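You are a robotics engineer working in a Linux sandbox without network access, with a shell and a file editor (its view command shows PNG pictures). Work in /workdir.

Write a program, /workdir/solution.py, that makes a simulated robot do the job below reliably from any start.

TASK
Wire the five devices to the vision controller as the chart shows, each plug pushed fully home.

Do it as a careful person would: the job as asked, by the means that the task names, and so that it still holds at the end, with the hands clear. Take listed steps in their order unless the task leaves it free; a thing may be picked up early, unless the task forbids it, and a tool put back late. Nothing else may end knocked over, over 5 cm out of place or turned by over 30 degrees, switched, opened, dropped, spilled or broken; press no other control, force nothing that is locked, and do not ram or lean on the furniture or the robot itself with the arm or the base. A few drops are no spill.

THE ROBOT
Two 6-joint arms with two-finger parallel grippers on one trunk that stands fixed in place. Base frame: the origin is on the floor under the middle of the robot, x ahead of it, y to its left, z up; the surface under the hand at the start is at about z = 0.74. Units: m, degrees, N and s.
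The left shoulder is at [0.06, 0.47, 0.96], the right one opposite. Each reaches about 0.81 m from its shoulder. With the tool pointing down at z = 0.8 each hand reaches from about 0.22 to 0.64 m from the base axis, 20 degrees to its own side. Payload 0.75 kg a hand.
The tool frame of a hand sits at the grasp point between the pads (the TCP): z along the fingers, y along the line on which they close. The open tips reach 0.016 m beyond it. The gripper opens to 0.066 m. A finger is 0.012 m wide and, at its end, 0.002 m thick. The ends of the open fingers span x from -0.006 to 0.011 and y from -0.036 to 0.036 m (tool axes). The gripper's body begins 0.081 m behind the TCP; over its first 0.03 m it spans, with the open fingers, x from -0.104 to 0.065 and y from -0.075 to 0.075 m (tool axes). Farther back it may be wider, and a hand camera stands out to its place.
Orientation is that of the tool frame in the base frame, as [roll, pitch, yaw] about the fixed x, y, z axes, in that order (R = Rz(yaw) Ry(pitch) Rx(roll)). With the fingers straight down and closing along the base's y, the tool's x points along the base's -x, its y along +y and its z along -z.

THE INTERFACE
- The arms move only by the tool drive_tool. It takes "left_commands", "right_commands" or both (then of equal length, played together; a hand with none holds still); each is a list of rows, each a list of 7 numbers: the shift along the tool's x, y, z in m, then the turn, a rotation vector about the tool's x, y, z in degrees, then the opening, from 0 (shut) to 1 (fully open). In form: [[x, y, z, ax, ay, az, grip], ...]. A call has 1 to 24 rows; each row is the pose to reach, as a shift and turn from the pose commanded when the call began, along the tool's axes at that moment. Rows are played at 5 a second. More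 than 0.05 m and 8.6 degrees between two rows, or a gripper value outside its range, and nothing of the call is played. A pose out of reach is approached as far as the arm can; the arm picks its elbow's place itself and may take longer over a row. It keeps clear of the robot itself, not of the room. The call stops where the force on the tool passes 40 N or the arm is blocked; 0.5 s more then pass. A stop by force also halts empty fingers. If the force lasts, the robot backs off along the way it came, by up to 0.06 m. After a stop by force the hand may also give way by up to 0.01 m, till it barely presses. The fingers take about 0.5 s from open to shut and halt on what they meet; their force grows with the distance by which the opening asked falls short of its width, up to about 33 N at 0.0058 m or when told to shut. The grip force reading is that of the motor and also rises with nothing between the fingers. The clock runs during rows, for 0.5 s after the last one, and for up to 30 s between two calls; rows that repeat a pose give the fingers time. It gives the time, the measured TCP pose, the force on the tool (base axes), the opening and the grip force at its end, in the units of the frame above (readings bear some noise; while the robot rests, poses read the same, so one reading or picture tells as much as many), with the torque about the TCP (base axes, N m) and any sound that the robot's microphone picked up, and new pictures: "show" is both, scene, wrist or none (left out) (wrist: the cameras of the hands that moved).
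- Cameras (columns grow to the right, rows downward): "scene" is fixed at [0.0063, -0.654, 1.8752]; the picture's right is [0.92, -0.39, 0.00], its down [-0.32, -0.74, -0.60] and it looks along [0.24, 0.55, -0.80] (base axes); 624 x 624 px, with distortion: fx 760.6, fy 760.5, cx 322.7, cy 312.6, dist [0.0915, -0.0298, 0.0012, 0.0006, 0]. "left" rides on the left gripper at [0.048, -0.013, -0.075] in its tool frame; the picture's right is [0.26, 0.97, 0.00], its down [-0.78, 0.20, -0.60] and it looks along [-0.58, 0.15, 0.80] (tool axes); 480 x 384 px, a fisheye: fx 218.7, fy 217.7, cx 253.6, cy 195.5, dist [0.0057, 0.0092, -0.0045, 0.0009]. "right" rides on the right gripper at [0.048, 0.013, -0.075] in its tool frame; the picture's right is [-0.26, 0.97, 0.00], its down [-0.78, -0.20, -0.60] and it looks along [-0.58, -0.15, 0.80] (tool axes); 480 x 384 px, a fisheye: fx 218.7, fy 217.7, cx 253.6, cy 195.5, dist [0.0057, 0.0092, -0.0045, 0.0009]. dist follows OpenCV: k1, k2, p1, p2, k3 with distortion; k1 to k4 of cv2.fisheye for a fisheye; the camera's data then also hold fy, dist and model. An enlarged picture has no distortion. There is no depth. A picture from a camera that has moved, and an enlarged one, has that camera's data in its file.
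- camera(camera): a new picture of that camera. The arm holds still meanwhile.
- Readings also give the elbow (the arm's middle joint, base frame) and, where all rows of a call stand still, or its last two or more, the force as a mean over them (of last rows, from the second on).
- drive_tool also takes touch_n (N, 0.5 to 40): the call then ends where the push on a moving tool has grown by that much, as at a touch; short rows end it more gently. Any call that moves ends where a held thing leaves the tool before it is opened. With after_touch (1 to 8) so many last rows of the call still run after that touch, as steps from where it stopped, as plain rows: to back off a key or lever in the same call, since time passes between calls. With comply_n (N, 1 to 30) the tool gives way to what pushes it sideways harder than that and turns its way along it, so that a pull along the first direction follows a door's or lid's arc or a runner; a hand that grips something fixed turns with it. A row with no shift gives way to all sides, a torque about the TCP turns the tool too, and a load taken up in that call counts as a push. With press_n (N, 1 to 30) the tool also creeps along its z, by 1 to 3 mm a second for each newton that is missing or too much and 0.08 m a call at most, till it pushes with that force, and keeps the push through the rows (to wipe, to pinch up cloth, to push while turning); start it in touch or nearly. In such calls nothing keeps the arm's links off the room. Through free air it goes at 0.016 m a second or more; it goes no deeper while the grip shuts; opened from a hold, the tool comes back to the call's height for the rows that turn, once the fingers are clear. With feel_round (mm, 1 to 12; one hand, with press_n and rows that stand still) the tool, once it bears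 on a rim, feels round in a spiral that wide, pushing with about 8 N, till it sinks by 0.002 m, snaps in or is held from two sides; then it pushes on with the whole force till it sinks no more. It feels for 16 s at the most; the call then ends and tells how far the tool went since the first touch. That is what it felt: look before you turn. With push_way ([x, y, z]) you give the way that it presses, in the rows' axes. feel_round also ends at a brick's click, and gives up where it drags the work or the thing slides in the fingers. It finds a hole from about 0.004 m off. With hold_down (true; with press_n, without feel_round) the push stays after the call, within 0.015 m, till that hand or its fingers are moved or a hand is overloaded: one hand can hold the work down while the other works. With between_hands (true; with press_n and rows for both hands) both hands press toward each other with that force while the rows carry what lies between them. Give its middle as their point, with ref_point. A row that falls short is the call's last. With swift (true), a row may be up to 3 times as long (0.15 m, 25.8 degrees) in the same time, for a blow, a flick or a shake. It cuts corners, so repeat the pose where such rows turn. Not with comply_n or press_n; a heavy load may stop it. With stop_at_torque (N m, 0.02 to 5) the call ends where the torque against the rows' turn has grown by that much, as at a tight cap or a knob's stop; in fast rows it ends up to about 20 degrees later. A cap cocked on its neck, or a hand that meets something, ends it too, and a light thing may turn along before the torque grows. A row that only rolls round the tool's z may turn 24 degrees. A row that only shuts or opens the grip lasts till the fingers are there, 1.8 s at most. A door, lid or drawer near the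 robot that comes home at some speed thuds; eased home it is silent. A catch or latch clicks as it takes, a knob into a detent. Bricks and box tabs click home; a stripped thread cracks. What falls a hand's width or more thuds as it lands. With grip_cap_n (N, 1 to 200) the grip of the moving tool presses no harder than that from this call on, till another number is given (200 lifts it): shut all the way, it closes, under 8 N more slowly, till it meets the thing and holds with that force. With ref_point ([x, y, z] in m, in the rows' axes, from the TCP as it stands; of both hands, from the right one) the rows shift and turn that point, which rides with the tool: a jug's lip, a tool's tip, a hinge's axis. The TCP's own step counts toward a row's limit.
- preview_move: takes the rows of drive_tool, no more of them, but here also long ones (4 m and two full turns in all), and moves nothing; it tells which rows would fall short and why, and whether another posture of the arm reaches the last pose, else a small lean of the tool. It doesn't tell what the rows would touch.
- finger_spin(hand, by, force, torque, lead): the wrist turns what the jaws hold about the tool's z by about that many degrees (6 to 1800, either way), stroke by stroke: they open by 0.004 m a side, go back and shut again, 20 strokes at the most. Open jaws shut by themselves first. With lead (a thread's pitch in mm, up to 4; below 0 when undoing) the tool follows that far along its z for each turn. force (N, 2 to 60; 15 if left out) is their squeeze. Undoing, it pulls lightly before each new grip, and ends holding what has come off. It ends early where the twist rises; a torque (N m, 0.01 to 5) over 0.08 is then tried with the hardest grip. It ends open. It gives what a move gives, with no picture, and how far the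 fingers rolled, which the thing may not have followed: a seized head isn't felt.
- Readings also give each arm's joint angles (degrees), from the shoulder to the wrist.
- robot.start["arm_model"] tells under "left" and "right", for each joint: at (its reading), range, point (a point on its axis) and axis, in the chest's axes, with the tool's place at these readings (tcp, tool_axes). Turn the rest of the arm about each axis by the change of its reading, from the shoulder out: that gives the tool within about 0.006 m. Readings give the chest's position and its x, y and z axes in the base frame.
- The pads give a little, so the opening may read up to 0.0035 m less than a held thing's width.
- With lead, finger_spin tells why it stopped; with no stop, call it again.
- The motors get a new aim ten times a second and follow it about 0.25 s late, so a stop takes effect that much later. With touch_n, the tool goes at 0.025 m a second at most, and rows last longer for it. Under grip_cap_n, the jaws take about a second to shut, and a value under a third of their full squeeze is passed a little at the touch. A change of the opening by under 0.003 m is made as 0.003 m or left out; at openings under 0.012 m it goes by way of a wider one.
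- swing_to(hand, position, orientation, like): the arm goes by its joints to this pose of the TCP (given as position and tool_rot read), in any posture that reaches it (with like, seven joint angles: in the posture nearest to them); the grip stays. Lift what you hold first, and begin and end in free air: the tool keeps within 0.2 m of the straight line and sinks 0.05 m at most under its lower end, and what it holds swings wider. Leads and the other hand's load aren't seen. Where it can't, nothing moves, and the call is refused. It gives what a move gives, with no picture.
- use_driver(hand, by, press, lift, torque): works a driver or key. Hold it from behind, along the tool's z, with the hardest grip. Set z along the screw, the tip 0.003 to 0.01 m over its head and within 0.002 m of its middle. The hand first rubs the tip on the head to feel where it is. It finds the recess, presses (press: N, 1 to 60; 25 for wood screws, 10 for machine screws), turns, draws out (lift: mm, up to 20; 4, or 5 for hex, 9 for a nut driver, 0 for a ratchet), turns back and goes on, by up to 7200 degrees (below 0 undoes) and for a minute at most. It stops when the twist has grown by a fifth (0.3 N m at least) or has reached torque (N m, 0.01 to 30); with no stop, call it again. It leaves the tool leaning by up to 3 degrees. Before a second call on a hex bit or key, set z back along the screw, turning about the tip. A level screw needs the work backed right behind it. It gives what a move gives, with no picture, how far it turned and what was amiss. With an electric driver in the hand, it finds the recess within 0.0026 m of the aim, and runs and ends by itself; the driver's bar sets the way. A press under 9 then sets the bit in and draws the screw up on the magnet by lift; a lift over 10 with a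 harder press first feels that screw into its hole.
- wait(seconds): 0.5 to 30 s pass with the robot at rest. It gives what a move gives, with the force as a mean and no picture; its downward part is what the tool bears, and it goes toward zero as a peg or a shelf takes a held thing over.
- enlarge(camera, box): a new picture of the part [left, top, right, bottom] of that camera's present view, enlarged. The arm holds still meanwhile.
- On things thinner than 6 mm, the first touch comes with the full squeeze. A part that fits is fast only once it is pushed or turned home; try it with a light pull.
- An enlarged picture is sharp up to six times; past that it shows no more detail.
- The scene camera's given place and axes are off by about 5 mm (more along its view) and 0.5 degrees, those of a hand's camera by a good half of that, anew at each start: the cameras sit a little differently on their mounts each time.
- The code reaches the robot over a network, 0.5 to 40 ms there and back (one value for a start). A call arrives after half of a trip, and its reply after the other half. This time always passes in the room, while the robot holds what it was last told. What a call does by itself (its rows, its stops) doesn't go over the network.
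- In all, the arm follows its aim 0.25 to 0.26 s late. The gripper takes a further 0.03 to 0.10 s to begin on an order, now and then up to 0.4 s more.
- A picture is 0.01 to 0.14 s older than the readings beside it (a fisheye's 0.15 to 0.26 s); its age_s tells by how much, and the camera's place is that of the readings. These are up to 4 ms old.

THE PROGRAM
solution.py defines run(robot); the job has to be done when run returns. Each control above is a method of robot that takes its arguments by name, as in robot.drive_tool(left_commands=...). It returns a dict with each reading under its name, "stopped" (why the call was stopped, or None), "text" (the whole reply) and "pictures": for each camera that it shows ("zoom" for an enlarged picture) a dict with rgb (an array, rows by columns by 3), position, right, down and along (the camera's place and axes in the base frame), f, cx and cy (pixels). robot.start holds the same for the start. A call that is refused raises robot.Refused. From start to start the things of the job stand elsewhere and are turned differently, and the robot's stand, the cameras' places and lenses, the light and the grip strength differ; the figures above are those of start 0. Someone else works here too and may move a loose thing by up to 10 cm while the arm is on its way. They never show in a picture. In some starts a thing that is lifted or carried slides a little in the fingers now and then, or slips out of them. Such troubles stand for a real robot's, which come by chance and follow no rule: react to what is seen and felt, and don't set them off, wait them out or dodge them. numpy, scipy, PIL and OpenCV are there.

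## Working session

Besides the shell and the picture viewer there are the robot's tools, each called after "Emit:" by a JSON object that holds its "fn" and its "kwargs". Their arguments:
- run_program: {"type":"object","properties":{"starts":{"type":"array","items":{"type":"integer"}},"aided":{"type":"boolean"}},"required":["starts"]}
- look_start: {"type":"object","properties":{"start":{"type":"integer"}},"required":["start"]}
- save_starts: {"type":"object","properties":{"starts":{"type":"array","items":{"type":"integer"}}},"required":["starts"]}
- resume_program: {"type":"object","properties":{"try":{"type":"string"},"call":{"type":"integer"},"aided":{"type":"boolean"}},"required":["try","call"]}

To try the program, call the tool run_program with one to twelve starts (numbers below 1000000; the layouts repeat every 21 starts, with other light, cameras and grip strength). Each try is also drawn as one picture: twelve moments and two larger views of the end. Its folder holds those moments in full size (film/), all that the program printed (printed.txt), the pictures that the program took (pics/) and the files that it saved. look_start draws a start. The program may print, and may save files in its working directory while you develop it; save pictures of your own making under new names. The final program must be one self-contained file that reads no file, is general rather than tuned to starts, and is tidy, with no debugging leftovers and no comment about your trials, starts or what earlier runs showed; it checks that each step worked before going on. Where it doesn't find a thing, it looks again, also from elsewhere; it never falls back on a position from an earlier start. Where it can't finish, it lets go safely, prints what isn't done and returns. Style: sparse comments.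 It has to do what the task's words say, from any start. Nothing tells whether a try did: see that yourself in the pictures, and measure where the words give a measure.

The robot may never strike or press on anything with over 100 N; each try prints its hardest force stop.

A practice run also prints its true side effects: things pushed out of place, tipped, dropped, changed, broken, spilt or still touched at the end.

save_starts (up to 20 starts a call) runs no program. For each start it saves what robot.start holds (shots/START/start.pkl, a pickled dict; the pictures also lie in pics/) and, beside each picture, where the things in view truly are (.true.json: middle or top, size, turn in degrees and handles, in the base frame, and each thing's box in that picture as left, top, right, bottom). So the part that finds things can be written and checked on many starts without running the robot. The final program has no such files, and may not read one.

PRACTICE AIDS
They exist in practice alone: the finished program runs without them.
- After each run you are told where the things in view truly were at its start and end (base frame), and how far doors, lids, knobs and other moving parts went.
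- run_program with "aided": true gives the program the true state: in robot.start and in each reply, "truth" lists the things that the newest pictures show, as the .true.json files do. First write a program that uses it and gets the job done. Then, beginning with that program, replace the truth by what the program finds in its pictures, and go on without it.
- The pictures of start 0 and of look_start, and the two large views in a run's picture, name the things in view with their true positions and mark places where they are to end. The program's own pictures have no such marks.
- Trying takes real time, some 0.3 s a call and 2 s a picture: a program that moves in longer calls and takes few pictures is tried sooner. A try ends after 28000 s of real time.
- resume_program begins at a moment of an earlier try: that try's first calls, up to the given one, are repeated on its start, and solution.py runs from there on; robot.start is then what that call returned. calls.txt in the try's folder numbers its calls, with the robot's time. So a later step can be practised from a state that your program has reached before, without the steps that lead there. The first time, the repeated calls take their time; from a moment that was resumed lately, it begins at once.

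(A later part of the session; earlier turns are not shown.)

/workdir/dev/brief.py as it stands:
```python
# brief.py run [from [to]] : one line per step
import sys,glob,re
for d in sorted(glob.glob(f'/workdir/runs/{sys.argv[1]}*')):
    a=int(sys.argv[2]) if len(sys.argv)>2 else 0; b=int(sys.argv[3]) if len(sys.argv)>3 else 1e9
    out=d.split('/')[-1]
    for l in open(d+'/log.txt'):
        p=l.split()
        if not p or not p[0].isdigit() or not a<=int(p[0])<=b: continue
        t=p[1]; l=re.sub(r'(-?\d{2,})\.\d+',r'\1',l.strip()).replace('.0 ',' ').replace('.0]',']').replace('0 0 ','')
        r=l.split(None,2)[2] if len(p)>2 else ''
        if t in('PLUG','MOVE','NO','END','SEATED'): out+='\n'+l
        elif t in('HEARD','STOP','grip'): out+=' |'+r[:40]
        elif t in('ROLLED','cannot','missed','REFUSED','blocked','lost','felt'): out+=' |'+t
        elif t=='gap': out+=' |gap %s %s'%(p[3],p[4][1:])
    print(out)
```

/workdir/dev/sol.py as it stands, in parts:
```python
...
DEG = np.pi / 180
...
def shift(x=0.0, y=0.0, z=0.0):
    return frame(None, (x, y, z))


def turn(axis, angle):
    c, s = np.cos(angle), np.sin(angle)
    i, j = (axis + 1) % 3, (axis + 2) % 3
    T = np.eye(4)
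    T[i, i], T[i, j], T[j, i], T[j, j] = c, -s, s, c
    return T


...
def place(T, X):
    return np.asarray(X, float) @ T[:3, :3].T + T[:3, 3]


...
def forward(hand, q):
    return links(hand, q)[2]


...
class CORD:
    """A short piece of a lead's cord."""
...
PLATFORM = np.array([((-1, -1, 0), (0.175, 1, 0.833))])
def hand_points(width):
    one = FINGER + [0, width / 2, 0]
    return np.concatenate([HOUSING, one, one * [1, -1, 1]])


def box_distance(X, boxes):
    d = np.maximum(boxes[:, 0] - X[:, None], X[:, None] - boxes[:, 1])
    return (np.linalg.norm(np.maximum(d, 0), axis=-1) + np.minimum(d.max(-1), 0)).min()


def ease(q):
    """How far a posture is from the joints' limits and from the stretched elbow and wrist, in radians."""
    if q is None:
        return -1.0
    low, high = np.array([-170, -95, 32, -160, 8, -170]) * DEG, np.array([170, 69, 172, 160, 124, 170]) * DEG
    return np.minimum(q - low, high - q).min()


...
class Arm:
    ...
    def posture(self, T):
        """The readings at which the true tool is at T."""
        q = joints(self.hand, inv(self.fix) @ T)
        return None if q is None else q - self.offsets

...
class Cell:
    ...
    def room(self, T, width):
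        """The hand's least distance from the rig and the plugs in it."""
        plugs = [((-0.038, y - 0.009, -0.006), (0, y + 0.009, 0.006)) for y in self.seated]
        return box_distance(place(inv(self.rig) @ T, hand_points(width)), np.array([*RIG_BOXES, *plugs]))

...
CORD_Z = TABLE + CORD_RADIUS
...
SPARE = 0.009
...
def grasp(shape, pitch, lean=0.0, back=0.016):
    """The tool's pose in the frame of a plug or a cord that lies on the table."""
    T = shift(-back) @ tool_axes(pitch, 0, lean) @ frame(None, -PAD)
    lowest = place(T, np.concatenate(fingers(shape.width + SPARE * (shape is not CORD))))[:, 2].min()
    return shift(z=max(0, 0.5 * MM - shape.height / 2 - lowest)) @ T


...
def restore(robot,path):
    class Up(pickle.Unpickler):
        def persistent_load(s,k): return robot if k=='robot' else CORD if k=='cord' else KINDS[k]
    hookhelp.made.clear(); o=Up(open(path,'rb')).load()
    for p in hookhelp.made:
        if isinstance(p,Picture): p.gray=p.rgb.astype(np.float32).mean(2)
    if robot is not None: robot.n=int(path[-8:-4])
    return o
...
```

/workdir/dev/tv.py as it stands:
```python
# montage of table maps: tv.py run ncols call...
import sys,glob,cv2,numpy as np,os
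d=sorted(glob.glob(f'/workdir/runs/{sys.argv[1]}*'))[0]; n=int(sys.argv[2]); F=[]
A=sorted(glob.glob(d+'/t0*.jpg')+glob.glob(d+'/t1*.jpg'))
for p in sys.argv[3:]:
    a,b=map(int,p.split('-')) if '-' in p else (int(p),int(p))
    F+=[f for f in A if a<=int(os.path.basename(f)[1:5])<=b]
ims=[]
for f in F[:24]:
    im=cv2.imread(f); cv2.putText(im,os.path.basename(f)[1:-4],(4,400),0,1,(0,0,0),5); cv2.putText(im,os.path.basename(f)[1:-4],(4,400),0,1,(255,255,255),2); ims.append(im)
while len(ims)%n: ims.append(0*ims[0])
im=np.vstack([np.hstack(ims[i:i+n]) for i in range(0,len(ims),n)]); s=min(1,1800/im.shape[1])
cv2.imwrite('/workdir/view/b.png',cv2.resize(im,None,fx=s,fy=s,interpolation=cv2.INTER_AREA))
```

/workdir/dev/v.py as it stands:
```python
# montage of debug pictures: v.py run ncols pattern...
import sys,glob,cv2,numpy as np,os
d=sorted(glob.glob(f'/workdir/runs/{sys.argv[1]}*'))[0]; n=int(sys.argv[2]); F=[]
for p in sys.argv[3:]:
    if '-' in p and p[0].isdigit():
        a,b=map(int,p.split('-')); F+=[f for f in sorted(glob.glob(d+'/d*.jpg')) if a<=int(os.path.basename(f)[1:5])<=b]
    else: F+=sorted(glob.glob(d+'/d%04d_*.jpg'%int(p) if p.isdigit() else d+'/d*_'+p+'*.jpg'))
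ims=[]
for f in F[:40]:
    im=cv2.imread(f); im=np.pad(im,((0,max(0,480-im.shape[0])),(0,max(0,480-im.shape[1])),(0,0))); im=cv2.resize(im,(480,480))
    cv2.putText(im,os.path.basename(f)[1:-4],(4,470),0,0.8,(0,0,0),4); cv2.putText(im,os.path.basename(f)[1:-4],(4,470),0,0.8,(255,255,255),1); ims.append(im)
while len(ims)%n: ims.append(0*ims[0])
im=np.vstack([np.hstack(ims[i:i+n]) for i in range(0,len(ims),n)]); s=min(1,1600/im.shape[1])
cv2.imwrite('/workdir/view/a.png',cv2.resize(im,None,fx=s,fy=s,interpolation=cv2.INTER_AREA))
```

```bash
cd /workdir && sed -n '/^112 grip/,/^136 gap/p;/^148 grip/,/^190 gap/p;/^268 grip/,/^322 gap/p' runs/016_start1/log.txt | cut -c1-150; python3 dev/v.py 016_start1 4 117 124 153 162 173 274 288 305
```

```text
112 grip 17.5
115 face 8 [0.3 1.0 1.6]
115 held 0.873 [-0.5 0.1 0.3 -2.9 -2.1 0.1]
116 near [-12.3 -1.0 0.6 -0.3 0.1 0.1] F [-5.1 -5.5 2.5] w 17.1
117 face 7 [0.3 -0.6 -0.2]
117 held 0.929 [-0.2 -0.2 -0.9 -1.3 2.4 -0.4]
118 at [-7.0 -0.2 -1.5 -0.1 0.1 -0.4] F [5.0 6.4 -3.8] w 17.1
119 at [-4.7 -0.9 -0.2 -0.2 0.0 0.2] F [-4.8 -5.1 1.7] w 17.1
120 at [-0.5 1.3 2.0 0.1 -0.4 0.3] F [-5.1 -5.8 0.7] w 17.1
121 touch [-0.5 2.9 -1.8 -0.1 0.3 0.3] F [-11.2 -7.7 1.4] w 17.1
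122 touch [-0.3 3.4 -2.6 -0.1 0.7 0.5] F [-13.9 -7.0 3.5] w 17.1
123 time: 207.2
left_position: [0.3298, 0.2191, 1.1728]
left_tool_rot: [-178.1, -0.2, 164.3]
left_contact_force: [0.7, 0.3, -0.9]
left_mean force: [0.3, -0.3, 0.01]
left_wrist_torque: [0.02, 0.02, 0.01]
left_width: 0.0
left_gripper_force: 23.5
left_joint angles: [41.9, 6.1, 0.0, 60.2, 1.9, 113.0, 27.0]
left_elbow: [0.128, 0.4089, 1.2521]
right_position: [0.4819, -0.057, 0.798]
right_tool_rot: [172.9, 
123 felt [0.8 3.8 -4.3 -0.0 2.1 2.5] F [-16.1 -0.2 4.6] w 16.7
124 face 7 [-0.9 1.0 0.6]
124 held 0.931 [-0.3 -0.0 1.1 2.2 -3.0 -0.2]
124 missed [0.6 5.2 -3.3 -0.1 2.2 2.7] F [-16.1 -0.2 4.6] w 16.7
127 near [-11.7 -0.7 0.2 0.3 0.0 -0.1] F [-5.0 -6.5 1.4] w 16.7
128 face 7 [-0.1 -1.2 -1.4]
128 held 0.963 [-0.2 0.2 0.7 2.4 -2.2 0.5]
129 at [-6.9 0.6 -0.0 -0.1 -0.2 -0.0] F [-5.8 -6.8 1.2] w 16.7
130 at [-3.6 -0.2 0.2 -0.1 -0.2 0.0] F [-5.8 -7.0 0.9] w 16.7
131 touch [0.6 -0.9 -0.5 -0.3 0.5 -0.2] F [-13.5 -9.9 3.9] w 16.7
132 touch [1.5 -1.3 -0.8 -0.4 0.8 -0.7] F [-20.2 -15.3 7.6] w 16.7
133 HEARD snap
133 time: 223.3
left_position: [0.3298, 0.2192, 1.173]
left_tool_rot: [-178.1, -0.2, 164.3]
left_contact_force: [-0.4, -0.1, 0.2]
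left_mean force: [0.19, -0.14, 0.12]
left_wrist_torque: [0.0, -0.02, 0.01]
left_width: 0.0
left_gripper_force: 23.7
left_joint angles: [41.9, 6.1, 0.0, 60.2, 1.9, 113.0, 27.0]
left_elbow: [0.128, 0.4089, 1.2521]
right_position: [0.4909, -0.0596, 0.8008]
right_tool_rot: [176
133 felt [8.1 -1.1 -1.5 -0.5 1.1 0.4] F [-1.6 -0.8 1.8] w 16.7
136 gap 20 0.983 [0.1 0.2 0.0 0.7 0.3 -0.0]
148 grip 11.4
151 face 4 [1.5 -1.1 0.1]
151 held 0.981 [1.3 0.2 0.6 0.1 -0.2 0.2]
152 near [-13.6 -2.4 -1.3 0.2 0.4 -0.3] F [-5.7 1.8 1.6] w 11.4
153 face 5 [-0.4 0.2 0.1]
153 held 0.979 [0.2 0.0 -0.1 0.1 -0.5 -0.1]
154 at [-8.7 -2.6 -2.8 -0.0 0.0 -0.3] F [-3.6 2.7 0.9] w 11.4
155 at [-4.9 -2.7 -3.2 -0.0 0.1 -0.3] F [-5.9 2.6 0.4] w 11.4
156 at [-1.1 -3.3 0.7 -0.2 0.0 0.0] F [-0.3 0.1 -3.5] w 11.4
157 touch [2.4 0.3 -1.5 -0.1 0.4 0.3] F [-9.5 3.6 4.6] w 11.4
158 touch [4.2 0.5 -1.8 0.1 0.4 0.2] F [-14.8 5.3 4.8] w 11.4
159 push 6 [5.8 0.4 -3.5] [-15.9 3.9 5.4]
160 push 10 [6.5 0.7 -5.1] [-22.3 5.1 7.0]
161 relax [6.3 0.7 -5.1] [-4.6 2.2 4.0]
162 face 3 [0.4 -0.7 0.4]
162 held 0.951 [-0.7 0.1 3.3 -0.0 -8.8 0.4]
162 missed [6.4 -0.0 -4.7 0.2 1.6 1.0] F [-4.6 2.2 4.0] w 11.8
164 near [-12.7 -2.8 -1.9 0.1 0.3 -0.2] F [-5.3 3.6 2.0] w 11.8
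165 face 5 [0.1 0.3 -0.3]
165 held 0.98 [-0.5 0.0 3.0 -0.1 -8.2 0.2]
166 at [-8.3 -2.6 -3.1 -0.1 0.2 -0.4] F [-5.7 2.0 0.9] w 11.8
167 at [-3.9 -2.7 -2.5 -0.1 0.2 -0.4] F [-5.3 2.7 0.7] w 11.8
168 at [-0.5 -3.1 0.3 -0.1 -0.2 0.1] F [-2.1 0.4 -3.3] w 11.8
169 touch [1.9 -3.6 -3.3 0.0 0.4 -0.3] F [-9.4 2.6 2.5] w 11.8
170 touch [2.1 -3.4 -2.4 0.0 0.6 -0.1] F [-8.4 0.4 -4.3] w 11.8
171 push 6 [2.3 -5.2 -7.2] [-18.5 4.3 4.1]
172 relax [2.1 -6.4 -7.3] [-6.9 4.4 1.3]
173 face 5 [-0.1 -1.0 0.2]
173 held 0.98 [-0.1 0.1 0.6 0.0 -2.5 -0.0]
173 missed [1.9 -7.0 -7.1 0.1 1.3 0.1] F [-6.9 4.4 1.3] w 11.8
175 near [-11.7 -1.9 -1.3 0.1 0.2 -0.2] F [-5.6 2.7 1.1] w 11.8
176 face 5 [-0.0 0.5 -0.4]
176 held 1 [-0.2 0.0 0.7 0.1 -1.9 0.0]
177 at [-7.2 -1.6 -2.0 -0.2 0.1 0.0] F [-5.9 2.2 1.4] w 11.8
178 at [-2.9 -1.1 -0.4 -0.0 -0.1 -0.2] F [-6.5 2.3 0.6] w 11.8
179 at [-1.9 -1.0 -0.6 0.1 0.1 0.1] F [-5.9 2.4 1.0] w 11.8
180 touch [2.6 0.4 0.0 0.1 0.3 0.0] F [-5.7 1.1 0.9] w 11.8
181 push 6 [5.5 0.6 -0.1] [-15.1 3.5 2.9]
182 push 10 [6.8 0.5 -0.5] [-22.2 3.5 4.9]
183 push 13 [7.2 0.4 -0.5] [-25.7 3.0 6.4]
184 push 16 [7.3 0.4 -0.5] [-26.2 3.6 4.3]
185 push 19 [7.8 0.7 -1.1] [-28.3 3.0 3.8]
186 HEARD snap
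186 push 22 [11.5 0.9 -1.3] [-27.8 1.2 0.0]
187 relax [11.3 0.8 -1.3] [-1.7 -0.4 0.4]
190 gap 4 0.893 [0.3 -0.2 -0.0 0.0 -0.3 2.0]
268 grip 20.5
272 face 4 [0.0 -0.4 1.6]
272 held 0.922 [-1.4 0.1 1.7 2.5 0.0 1.5]
273 near [-10.7 -0.4 -0.4 0.2 0.2 0.3] F [-4.4 -5.9 1.1] w 20.5
274 face 5 [-0.6 0.4 -0.4]
274 held 0.938 [-0.1 0.2 -0.0 0.6 0.2 0.3]
275 at [-7.6 0.0 -1.2 -0.1 0.2 -0.1] F [-4.6 -4.7 2.5] w 20.5
276 at [-3.8 -0.8 -0.4 -0.0 -0.1 -0.0] F [-3.5 -3.9 2.5] w 20.5
277 at [-1.7 0.4 0.2 0.1 -0.0 0.1] F [-4.7 -6.2 1.8] w 20.5
278 touch [1.5 -0.3 -0.1 -0.4 0.2 -0.0] F [-11.3 -7.9 3.2] w 20.1
279 touch [2.4 -0.8 -0.3 -0.4 0.3 -0.2] F [-15.5 -10.2 3.8] w 20.1
280 push 6 [3.4 -0.9 -0.3] [-16.4 -8.0 3.3]
281 push 10 [4.2 -1.6 -0.5] [-20.0 -6.3 2.3]
282 push 13 [4.9 -1.9 -0.6] [-22.9 -6.5 4.2]
283 push 16 [5.5 -2.0 -1.0] [-27.9 -7.2 3.9]
284 push 19 [5.8 -2.2 -1.0] [-29.3 -9.6 2.6]
285 push 22 [6.6 -2.5 -0.8] [-30.4 -9.1 0.9]
286 push 25 [6.8 -2.6 -0.7] [-33.0 -12.1 0.2]
287 relax [6.6 -1.6 -0.6] [4.0 4.5 0.4]
288 face 4 [0.3 1.3 0.2]
288 held 0.672 [-1.3 0.0 -0.1 -0.4 2.5 -1.1]
288 missed [7.7 -0.4 0.0 -0.3 2.5 -4.2] F [4.0 4.5 0.4] w 20.1
290 near [-11.4 -0.8 0.5 0.1 -0.2 -0.1] F [-4.2 -5.0 2.4] w 20.1
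291 face 4 [-0.1 -0.9 -0.3]
291 held 0.934 [-0.3 -0.1 -0.1 0.6 1.1 -0.6]
292 at [-7.4 0.4 -1.1 -0.0 0.2 0.0] F [-4.4 -5.0 2.5] w 20.1
293 at [-3.0 -0.8 0.3 -0.0 -0.0 0.1] F [-4.9 -5.0 1.1] w 20.1
294 at [-1.2 0.8 0.2 0.0 0.0 0.3] F [-4.1 -5.8 0.5] w 20.1
295 touch [0.7 0.4 -0.5 -0.5 0.2 -0.3] F [-10.9 -8.2 4.4] w 20.1
296 touch [2.5 -0.4 -0.6 -0.4 0.2 -0.4] F [-16.0 -9.6 5.9] w 20.1
297 push 6 [3.6 -0.8 -0.8] [-17.1 -11.1 6.2]
298 push 10 [3.8 -1.0 -0.8] [-21.0 -7.2 8.3]
299 push 13 [4.1 -1.3 -0.7] [-26.0 -10.3 5.5]
300 push 16 [4.2 -1.7 -1.0] [-23.6 -3.3 3.6]
301 push 19 [4.6 -2.1 -1.2] [-30.0 -8.0 2.5]
302 push 22 [4.9 -2.1 -1.3] [-31.7 -11.3 2.8]
303 push 25 [5.1 -2.4 -1.3] [-35.5 -13.8 1.8]
304 relax [4.9 -1.2 -0.6] [-0.1 1.1 -0.6]
305 face 4 [0.4 1.0 0.4]
305 held 0.803 [-0.5 -0.0 -0.1 -0.7 0.8 -0.5]
305 missed [5.8 -0.4 -0.1 -0.4 3.0 -6.2] F [-0.1 1.1 -0.6] w 20.1
307 near [-12.0 -0.8 0.2 0.0 0.1 -0.0] F [-5.5 -5.3 1.5] w 20.1
308 face 4 [-0.2 -1.1 -0.4]
308 held 0.952 [-0.2 -0.1 -0.1 -0.2 0.4 -0.5]
309 at [-6.5 0.7 0.0 -0.0 0.2 0.1] F [-2.7 -3.2 2.3] w 20.1
310 at [-2.5 1.5 0.1 0.1 -0.1 0.2] F [-4.8 -4.9 1.2] w 20.1
311 at [-2.3 -0.6 -0.2 -0.2 -0.2 -0.1] F [-4.6 -6.0 1.3] w 20.1
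312 touch [1.6 -0.7 -0.3 -0.1 0.2 -0.2] F [-8.2 -6.6 2.5] w 20.1
313 touch [2.6 -0.3 -0.4 -0.0 0.2 -0.2] F [-11.7 -5.1 3.3] w 20.1
314 push 6 [3.7 -0.8 -0.7] [-15.6 -6.7 2.9]
315 push 10 [4.8 -1.1 -0.8] [-20.4 -7.5 4.5]
316 push 13 [5.2 -1.3 -0.9] [-22.9 -7.7 4.1]
317 push 16 [5.3 -1.9 -0.9] [-25.1 -5.9 3.4]
318 HEARD snap
318 push 19 [8.9 -2.0 -1.1] [-23.6 -5.5 0.2]
319 relax [8.7 -1.1 -0.9] [2.3 5.1 1.8]
322 gap 10 0.812 [0.3 -0.0 0.1 0.4 0.4 -0.8]
```

View /workdir/view/a.png

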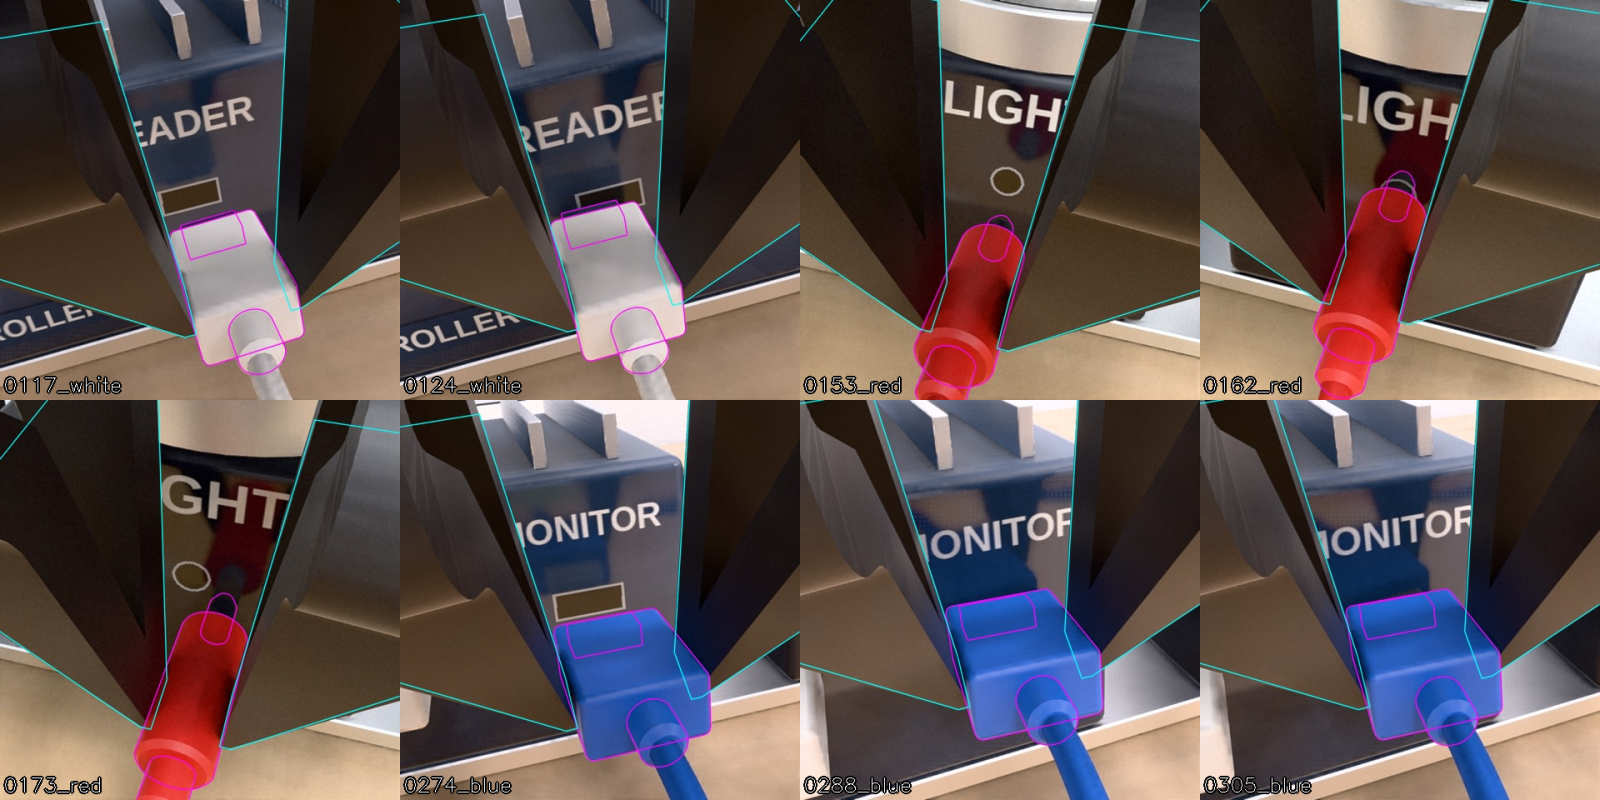

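```bash
cd /workdir && python3 dev/tv.py 016_start2 2 40 127 167 199 246 308 368 455 574 680; python3 dev/brief.py 016_start2 440 573 | cut -c1-130
```

```text
016_start2 |snap |gap 1 0.3
461 MOVE green right 13 [390 -17 95] cord 0.055 [10 0] to [318 13 742 85] |2.9
478 MOVE green right 14 [330 -30 85] cord 0.065 [10 0] to [278 37 742 99] |2.5
493 MOVE green right 11 [374 -54 148] cord 0.185 [10 0] to [329 -74 742 120] |2.5
508 MOVE green right 14 [272 111 90] (0.021, 0.0) [30 0] to [315 135 747 76]
514 MOVE green right 13 [379 -138 126] cord 0.245 [10 0] to [405 -126 742 119] |3.2
529 MOVE green right 12 [330 -66 139] cord 0.145 [10 0] to [367 -46 742 128] |2.5
544 MOVE green right 10 [315 -6.1 138] cord 0.075 [10 0] to [308 24 742 102] |2.2
559 MOVE green right 11 [322 -11 142] cord 0.105 [10 0] to [305 10 742 107] |2.2
```

View /workdir/view/b.png

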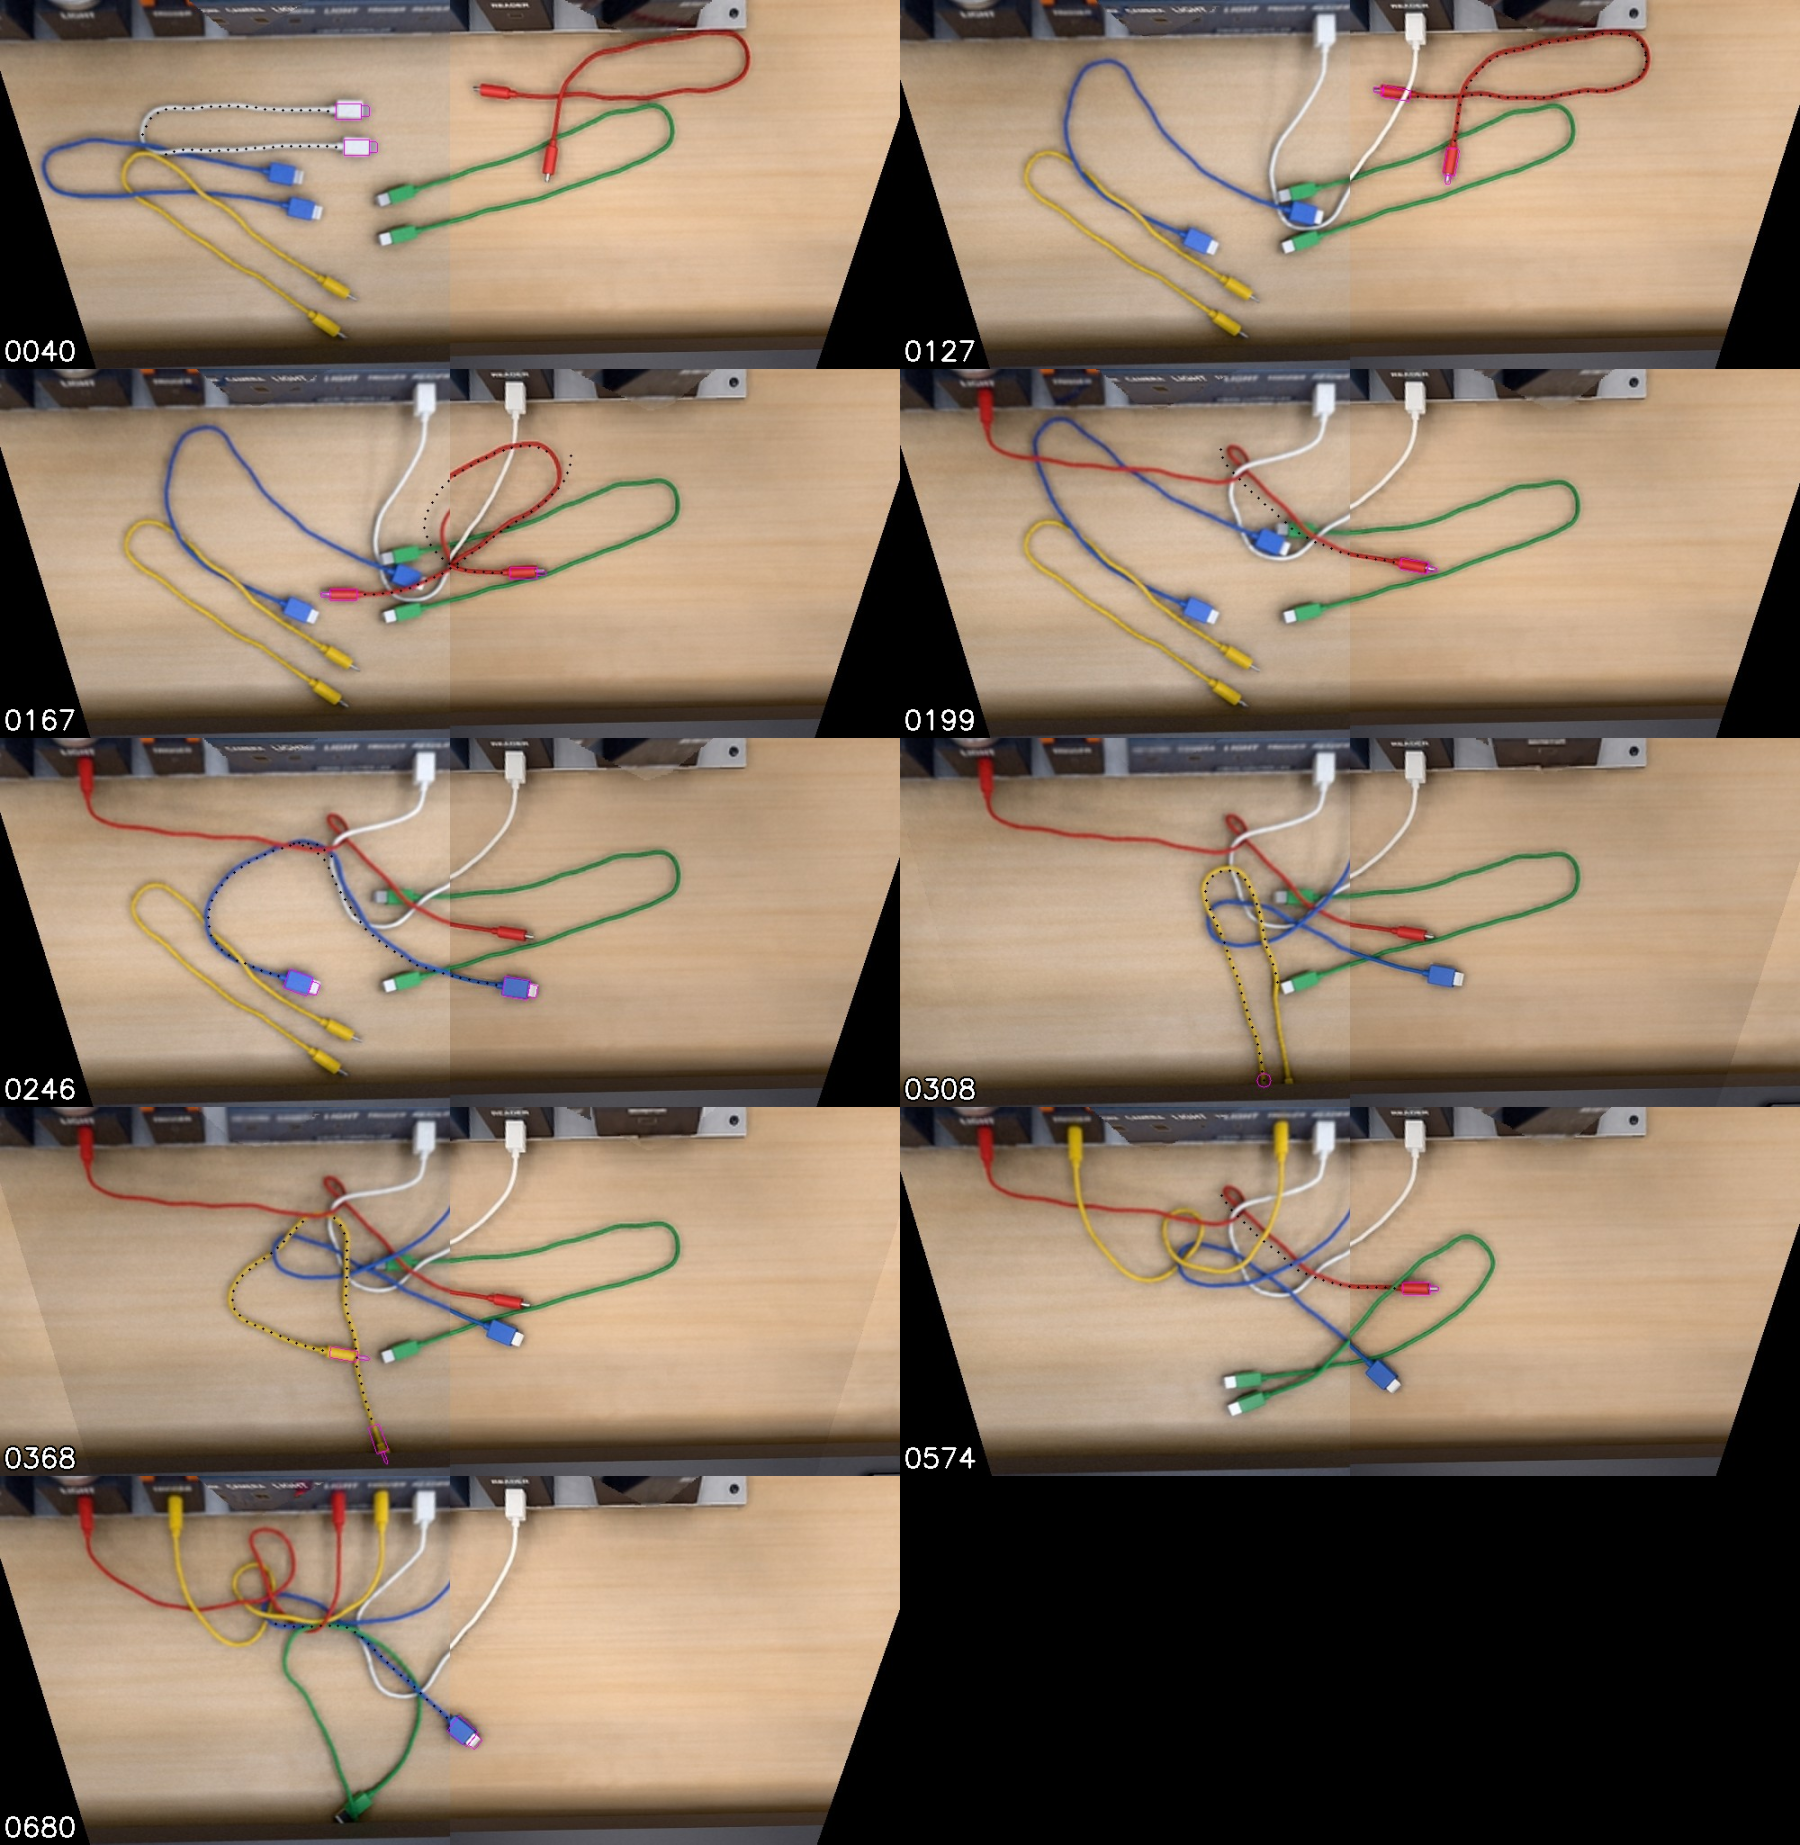

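```bash
cd /workdir && grep -h -B3 "grip 0$" runs/016_start0/log.txt | grep -E "cord|down" | cut -c1-130; python3 dev/v.py 016_start0 4 249-254 486-491 567-572 648-654
cat > dev/t14.py <<'E'
from util import *
job=restore(None,'../runs/016_start1/ck0426.pkl'); arm=job.arms['right']
F=shift(0.2609,-0.1929,CORD_Z)@turn(2,95.5*DEG); T=F@grasp(CORD,10*DEG,0,0)
for fix in (np.eye(4),arm.outlook):
    arm.fix=fix; q=arm.posture(T); X=hand_points(CORD.width+SPARE)
    print(q/DEG,ease(q),place(T,X)[:,2].min(),job.room(T,0.0136),box_distance(place(T,X),PLATFORM),box_distance(place(forward('right',q),X),PLATFORM))
E
cd dev && python3 t14.py
```

```text
203 MOVE white right 4.83 [252.2 -70.5 -81.2] cord 0.015 [10.0 -33.0] to [326.7 -215.5 748.4 33.0 0.0 -56.7]
205 cord 0.729 [0.0 -10.0 0.0 0.0 0.0 0.0]
207 down [-0.2 0.5 3.1] [-4.6 -7.6 9.1]
215 MOVE white right 5.48 [258.8 -45.1 -109.0] cord 0.035 [10.0 -33.0] to [327.1 -192.4 748.4 33.0 0.0 -86.1]
217 cord 0.801 [0.0 0.0 0.0 0.0 0.0 -40.0]
219 down [0.8 1.7 4.5] [-3.7 -4.6 8.6]
247 MOVE red left 8.35 [370.2 19.6 -34.3] cord 0.105 [10.0 0.0] to [264.0 85.2 742.3 0.0 0.0 -22.1]
249 cord 0.856 [0.0 12.0 0.0 0.0 0.0 0.0]
251 down [0.8 0.2 -0.6] [-2.0 2.2 11.4]
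484 MOVE green left 14.5 [224.5 -44.3 79.7] cord 0.075 [0.0 10.0] to [284.7 87.3 743.0 10.0 0.0 72.9]
486 cord 0.908 [0.0 -5.0 0.0 0.0 0.0 5.0]
488 down [0.6 -1.0 1.9] [-2.5 8.9 1.2]
565 MOVE green left 17.7 [255.5 98.2 80.0] cord 0.075 [10.0 10.0] to [289.9 116.0 743.0 10.0 0.0 69.6]
567 cord 0.885 [0.0 -4.0 0.0 0.0 0.0 5.0]
569 down [0.7 -0.6 3.0] [-2.9 5.7 6.2]
645 MOVE white right 5.81 [376.0 -4.5 -90.5] cord 0.025 [0.0 0.0] to [364.4 -74.6 742.3 0.0 0.0 -92.6]
649 cord 0.774 [-0.0 -13.0 0.0 0.0 0.0 -20.0]
651 down [0.4 -1.3 -0.1] [0.4 -0.3 2.3]
[ 50.48  21.18 129.14  18.44  21.95 -59.43] 0.24338851721178487 0.7405 0.14552376904103792 0.010290121533406658 0.009464274907544234
[ 49.57  20.72 129.14  17.82  22.64 -59.34] 0.25552162650209 0.7405 0.14552376904103792 0.010290121533406658 0.013866899856139255
```

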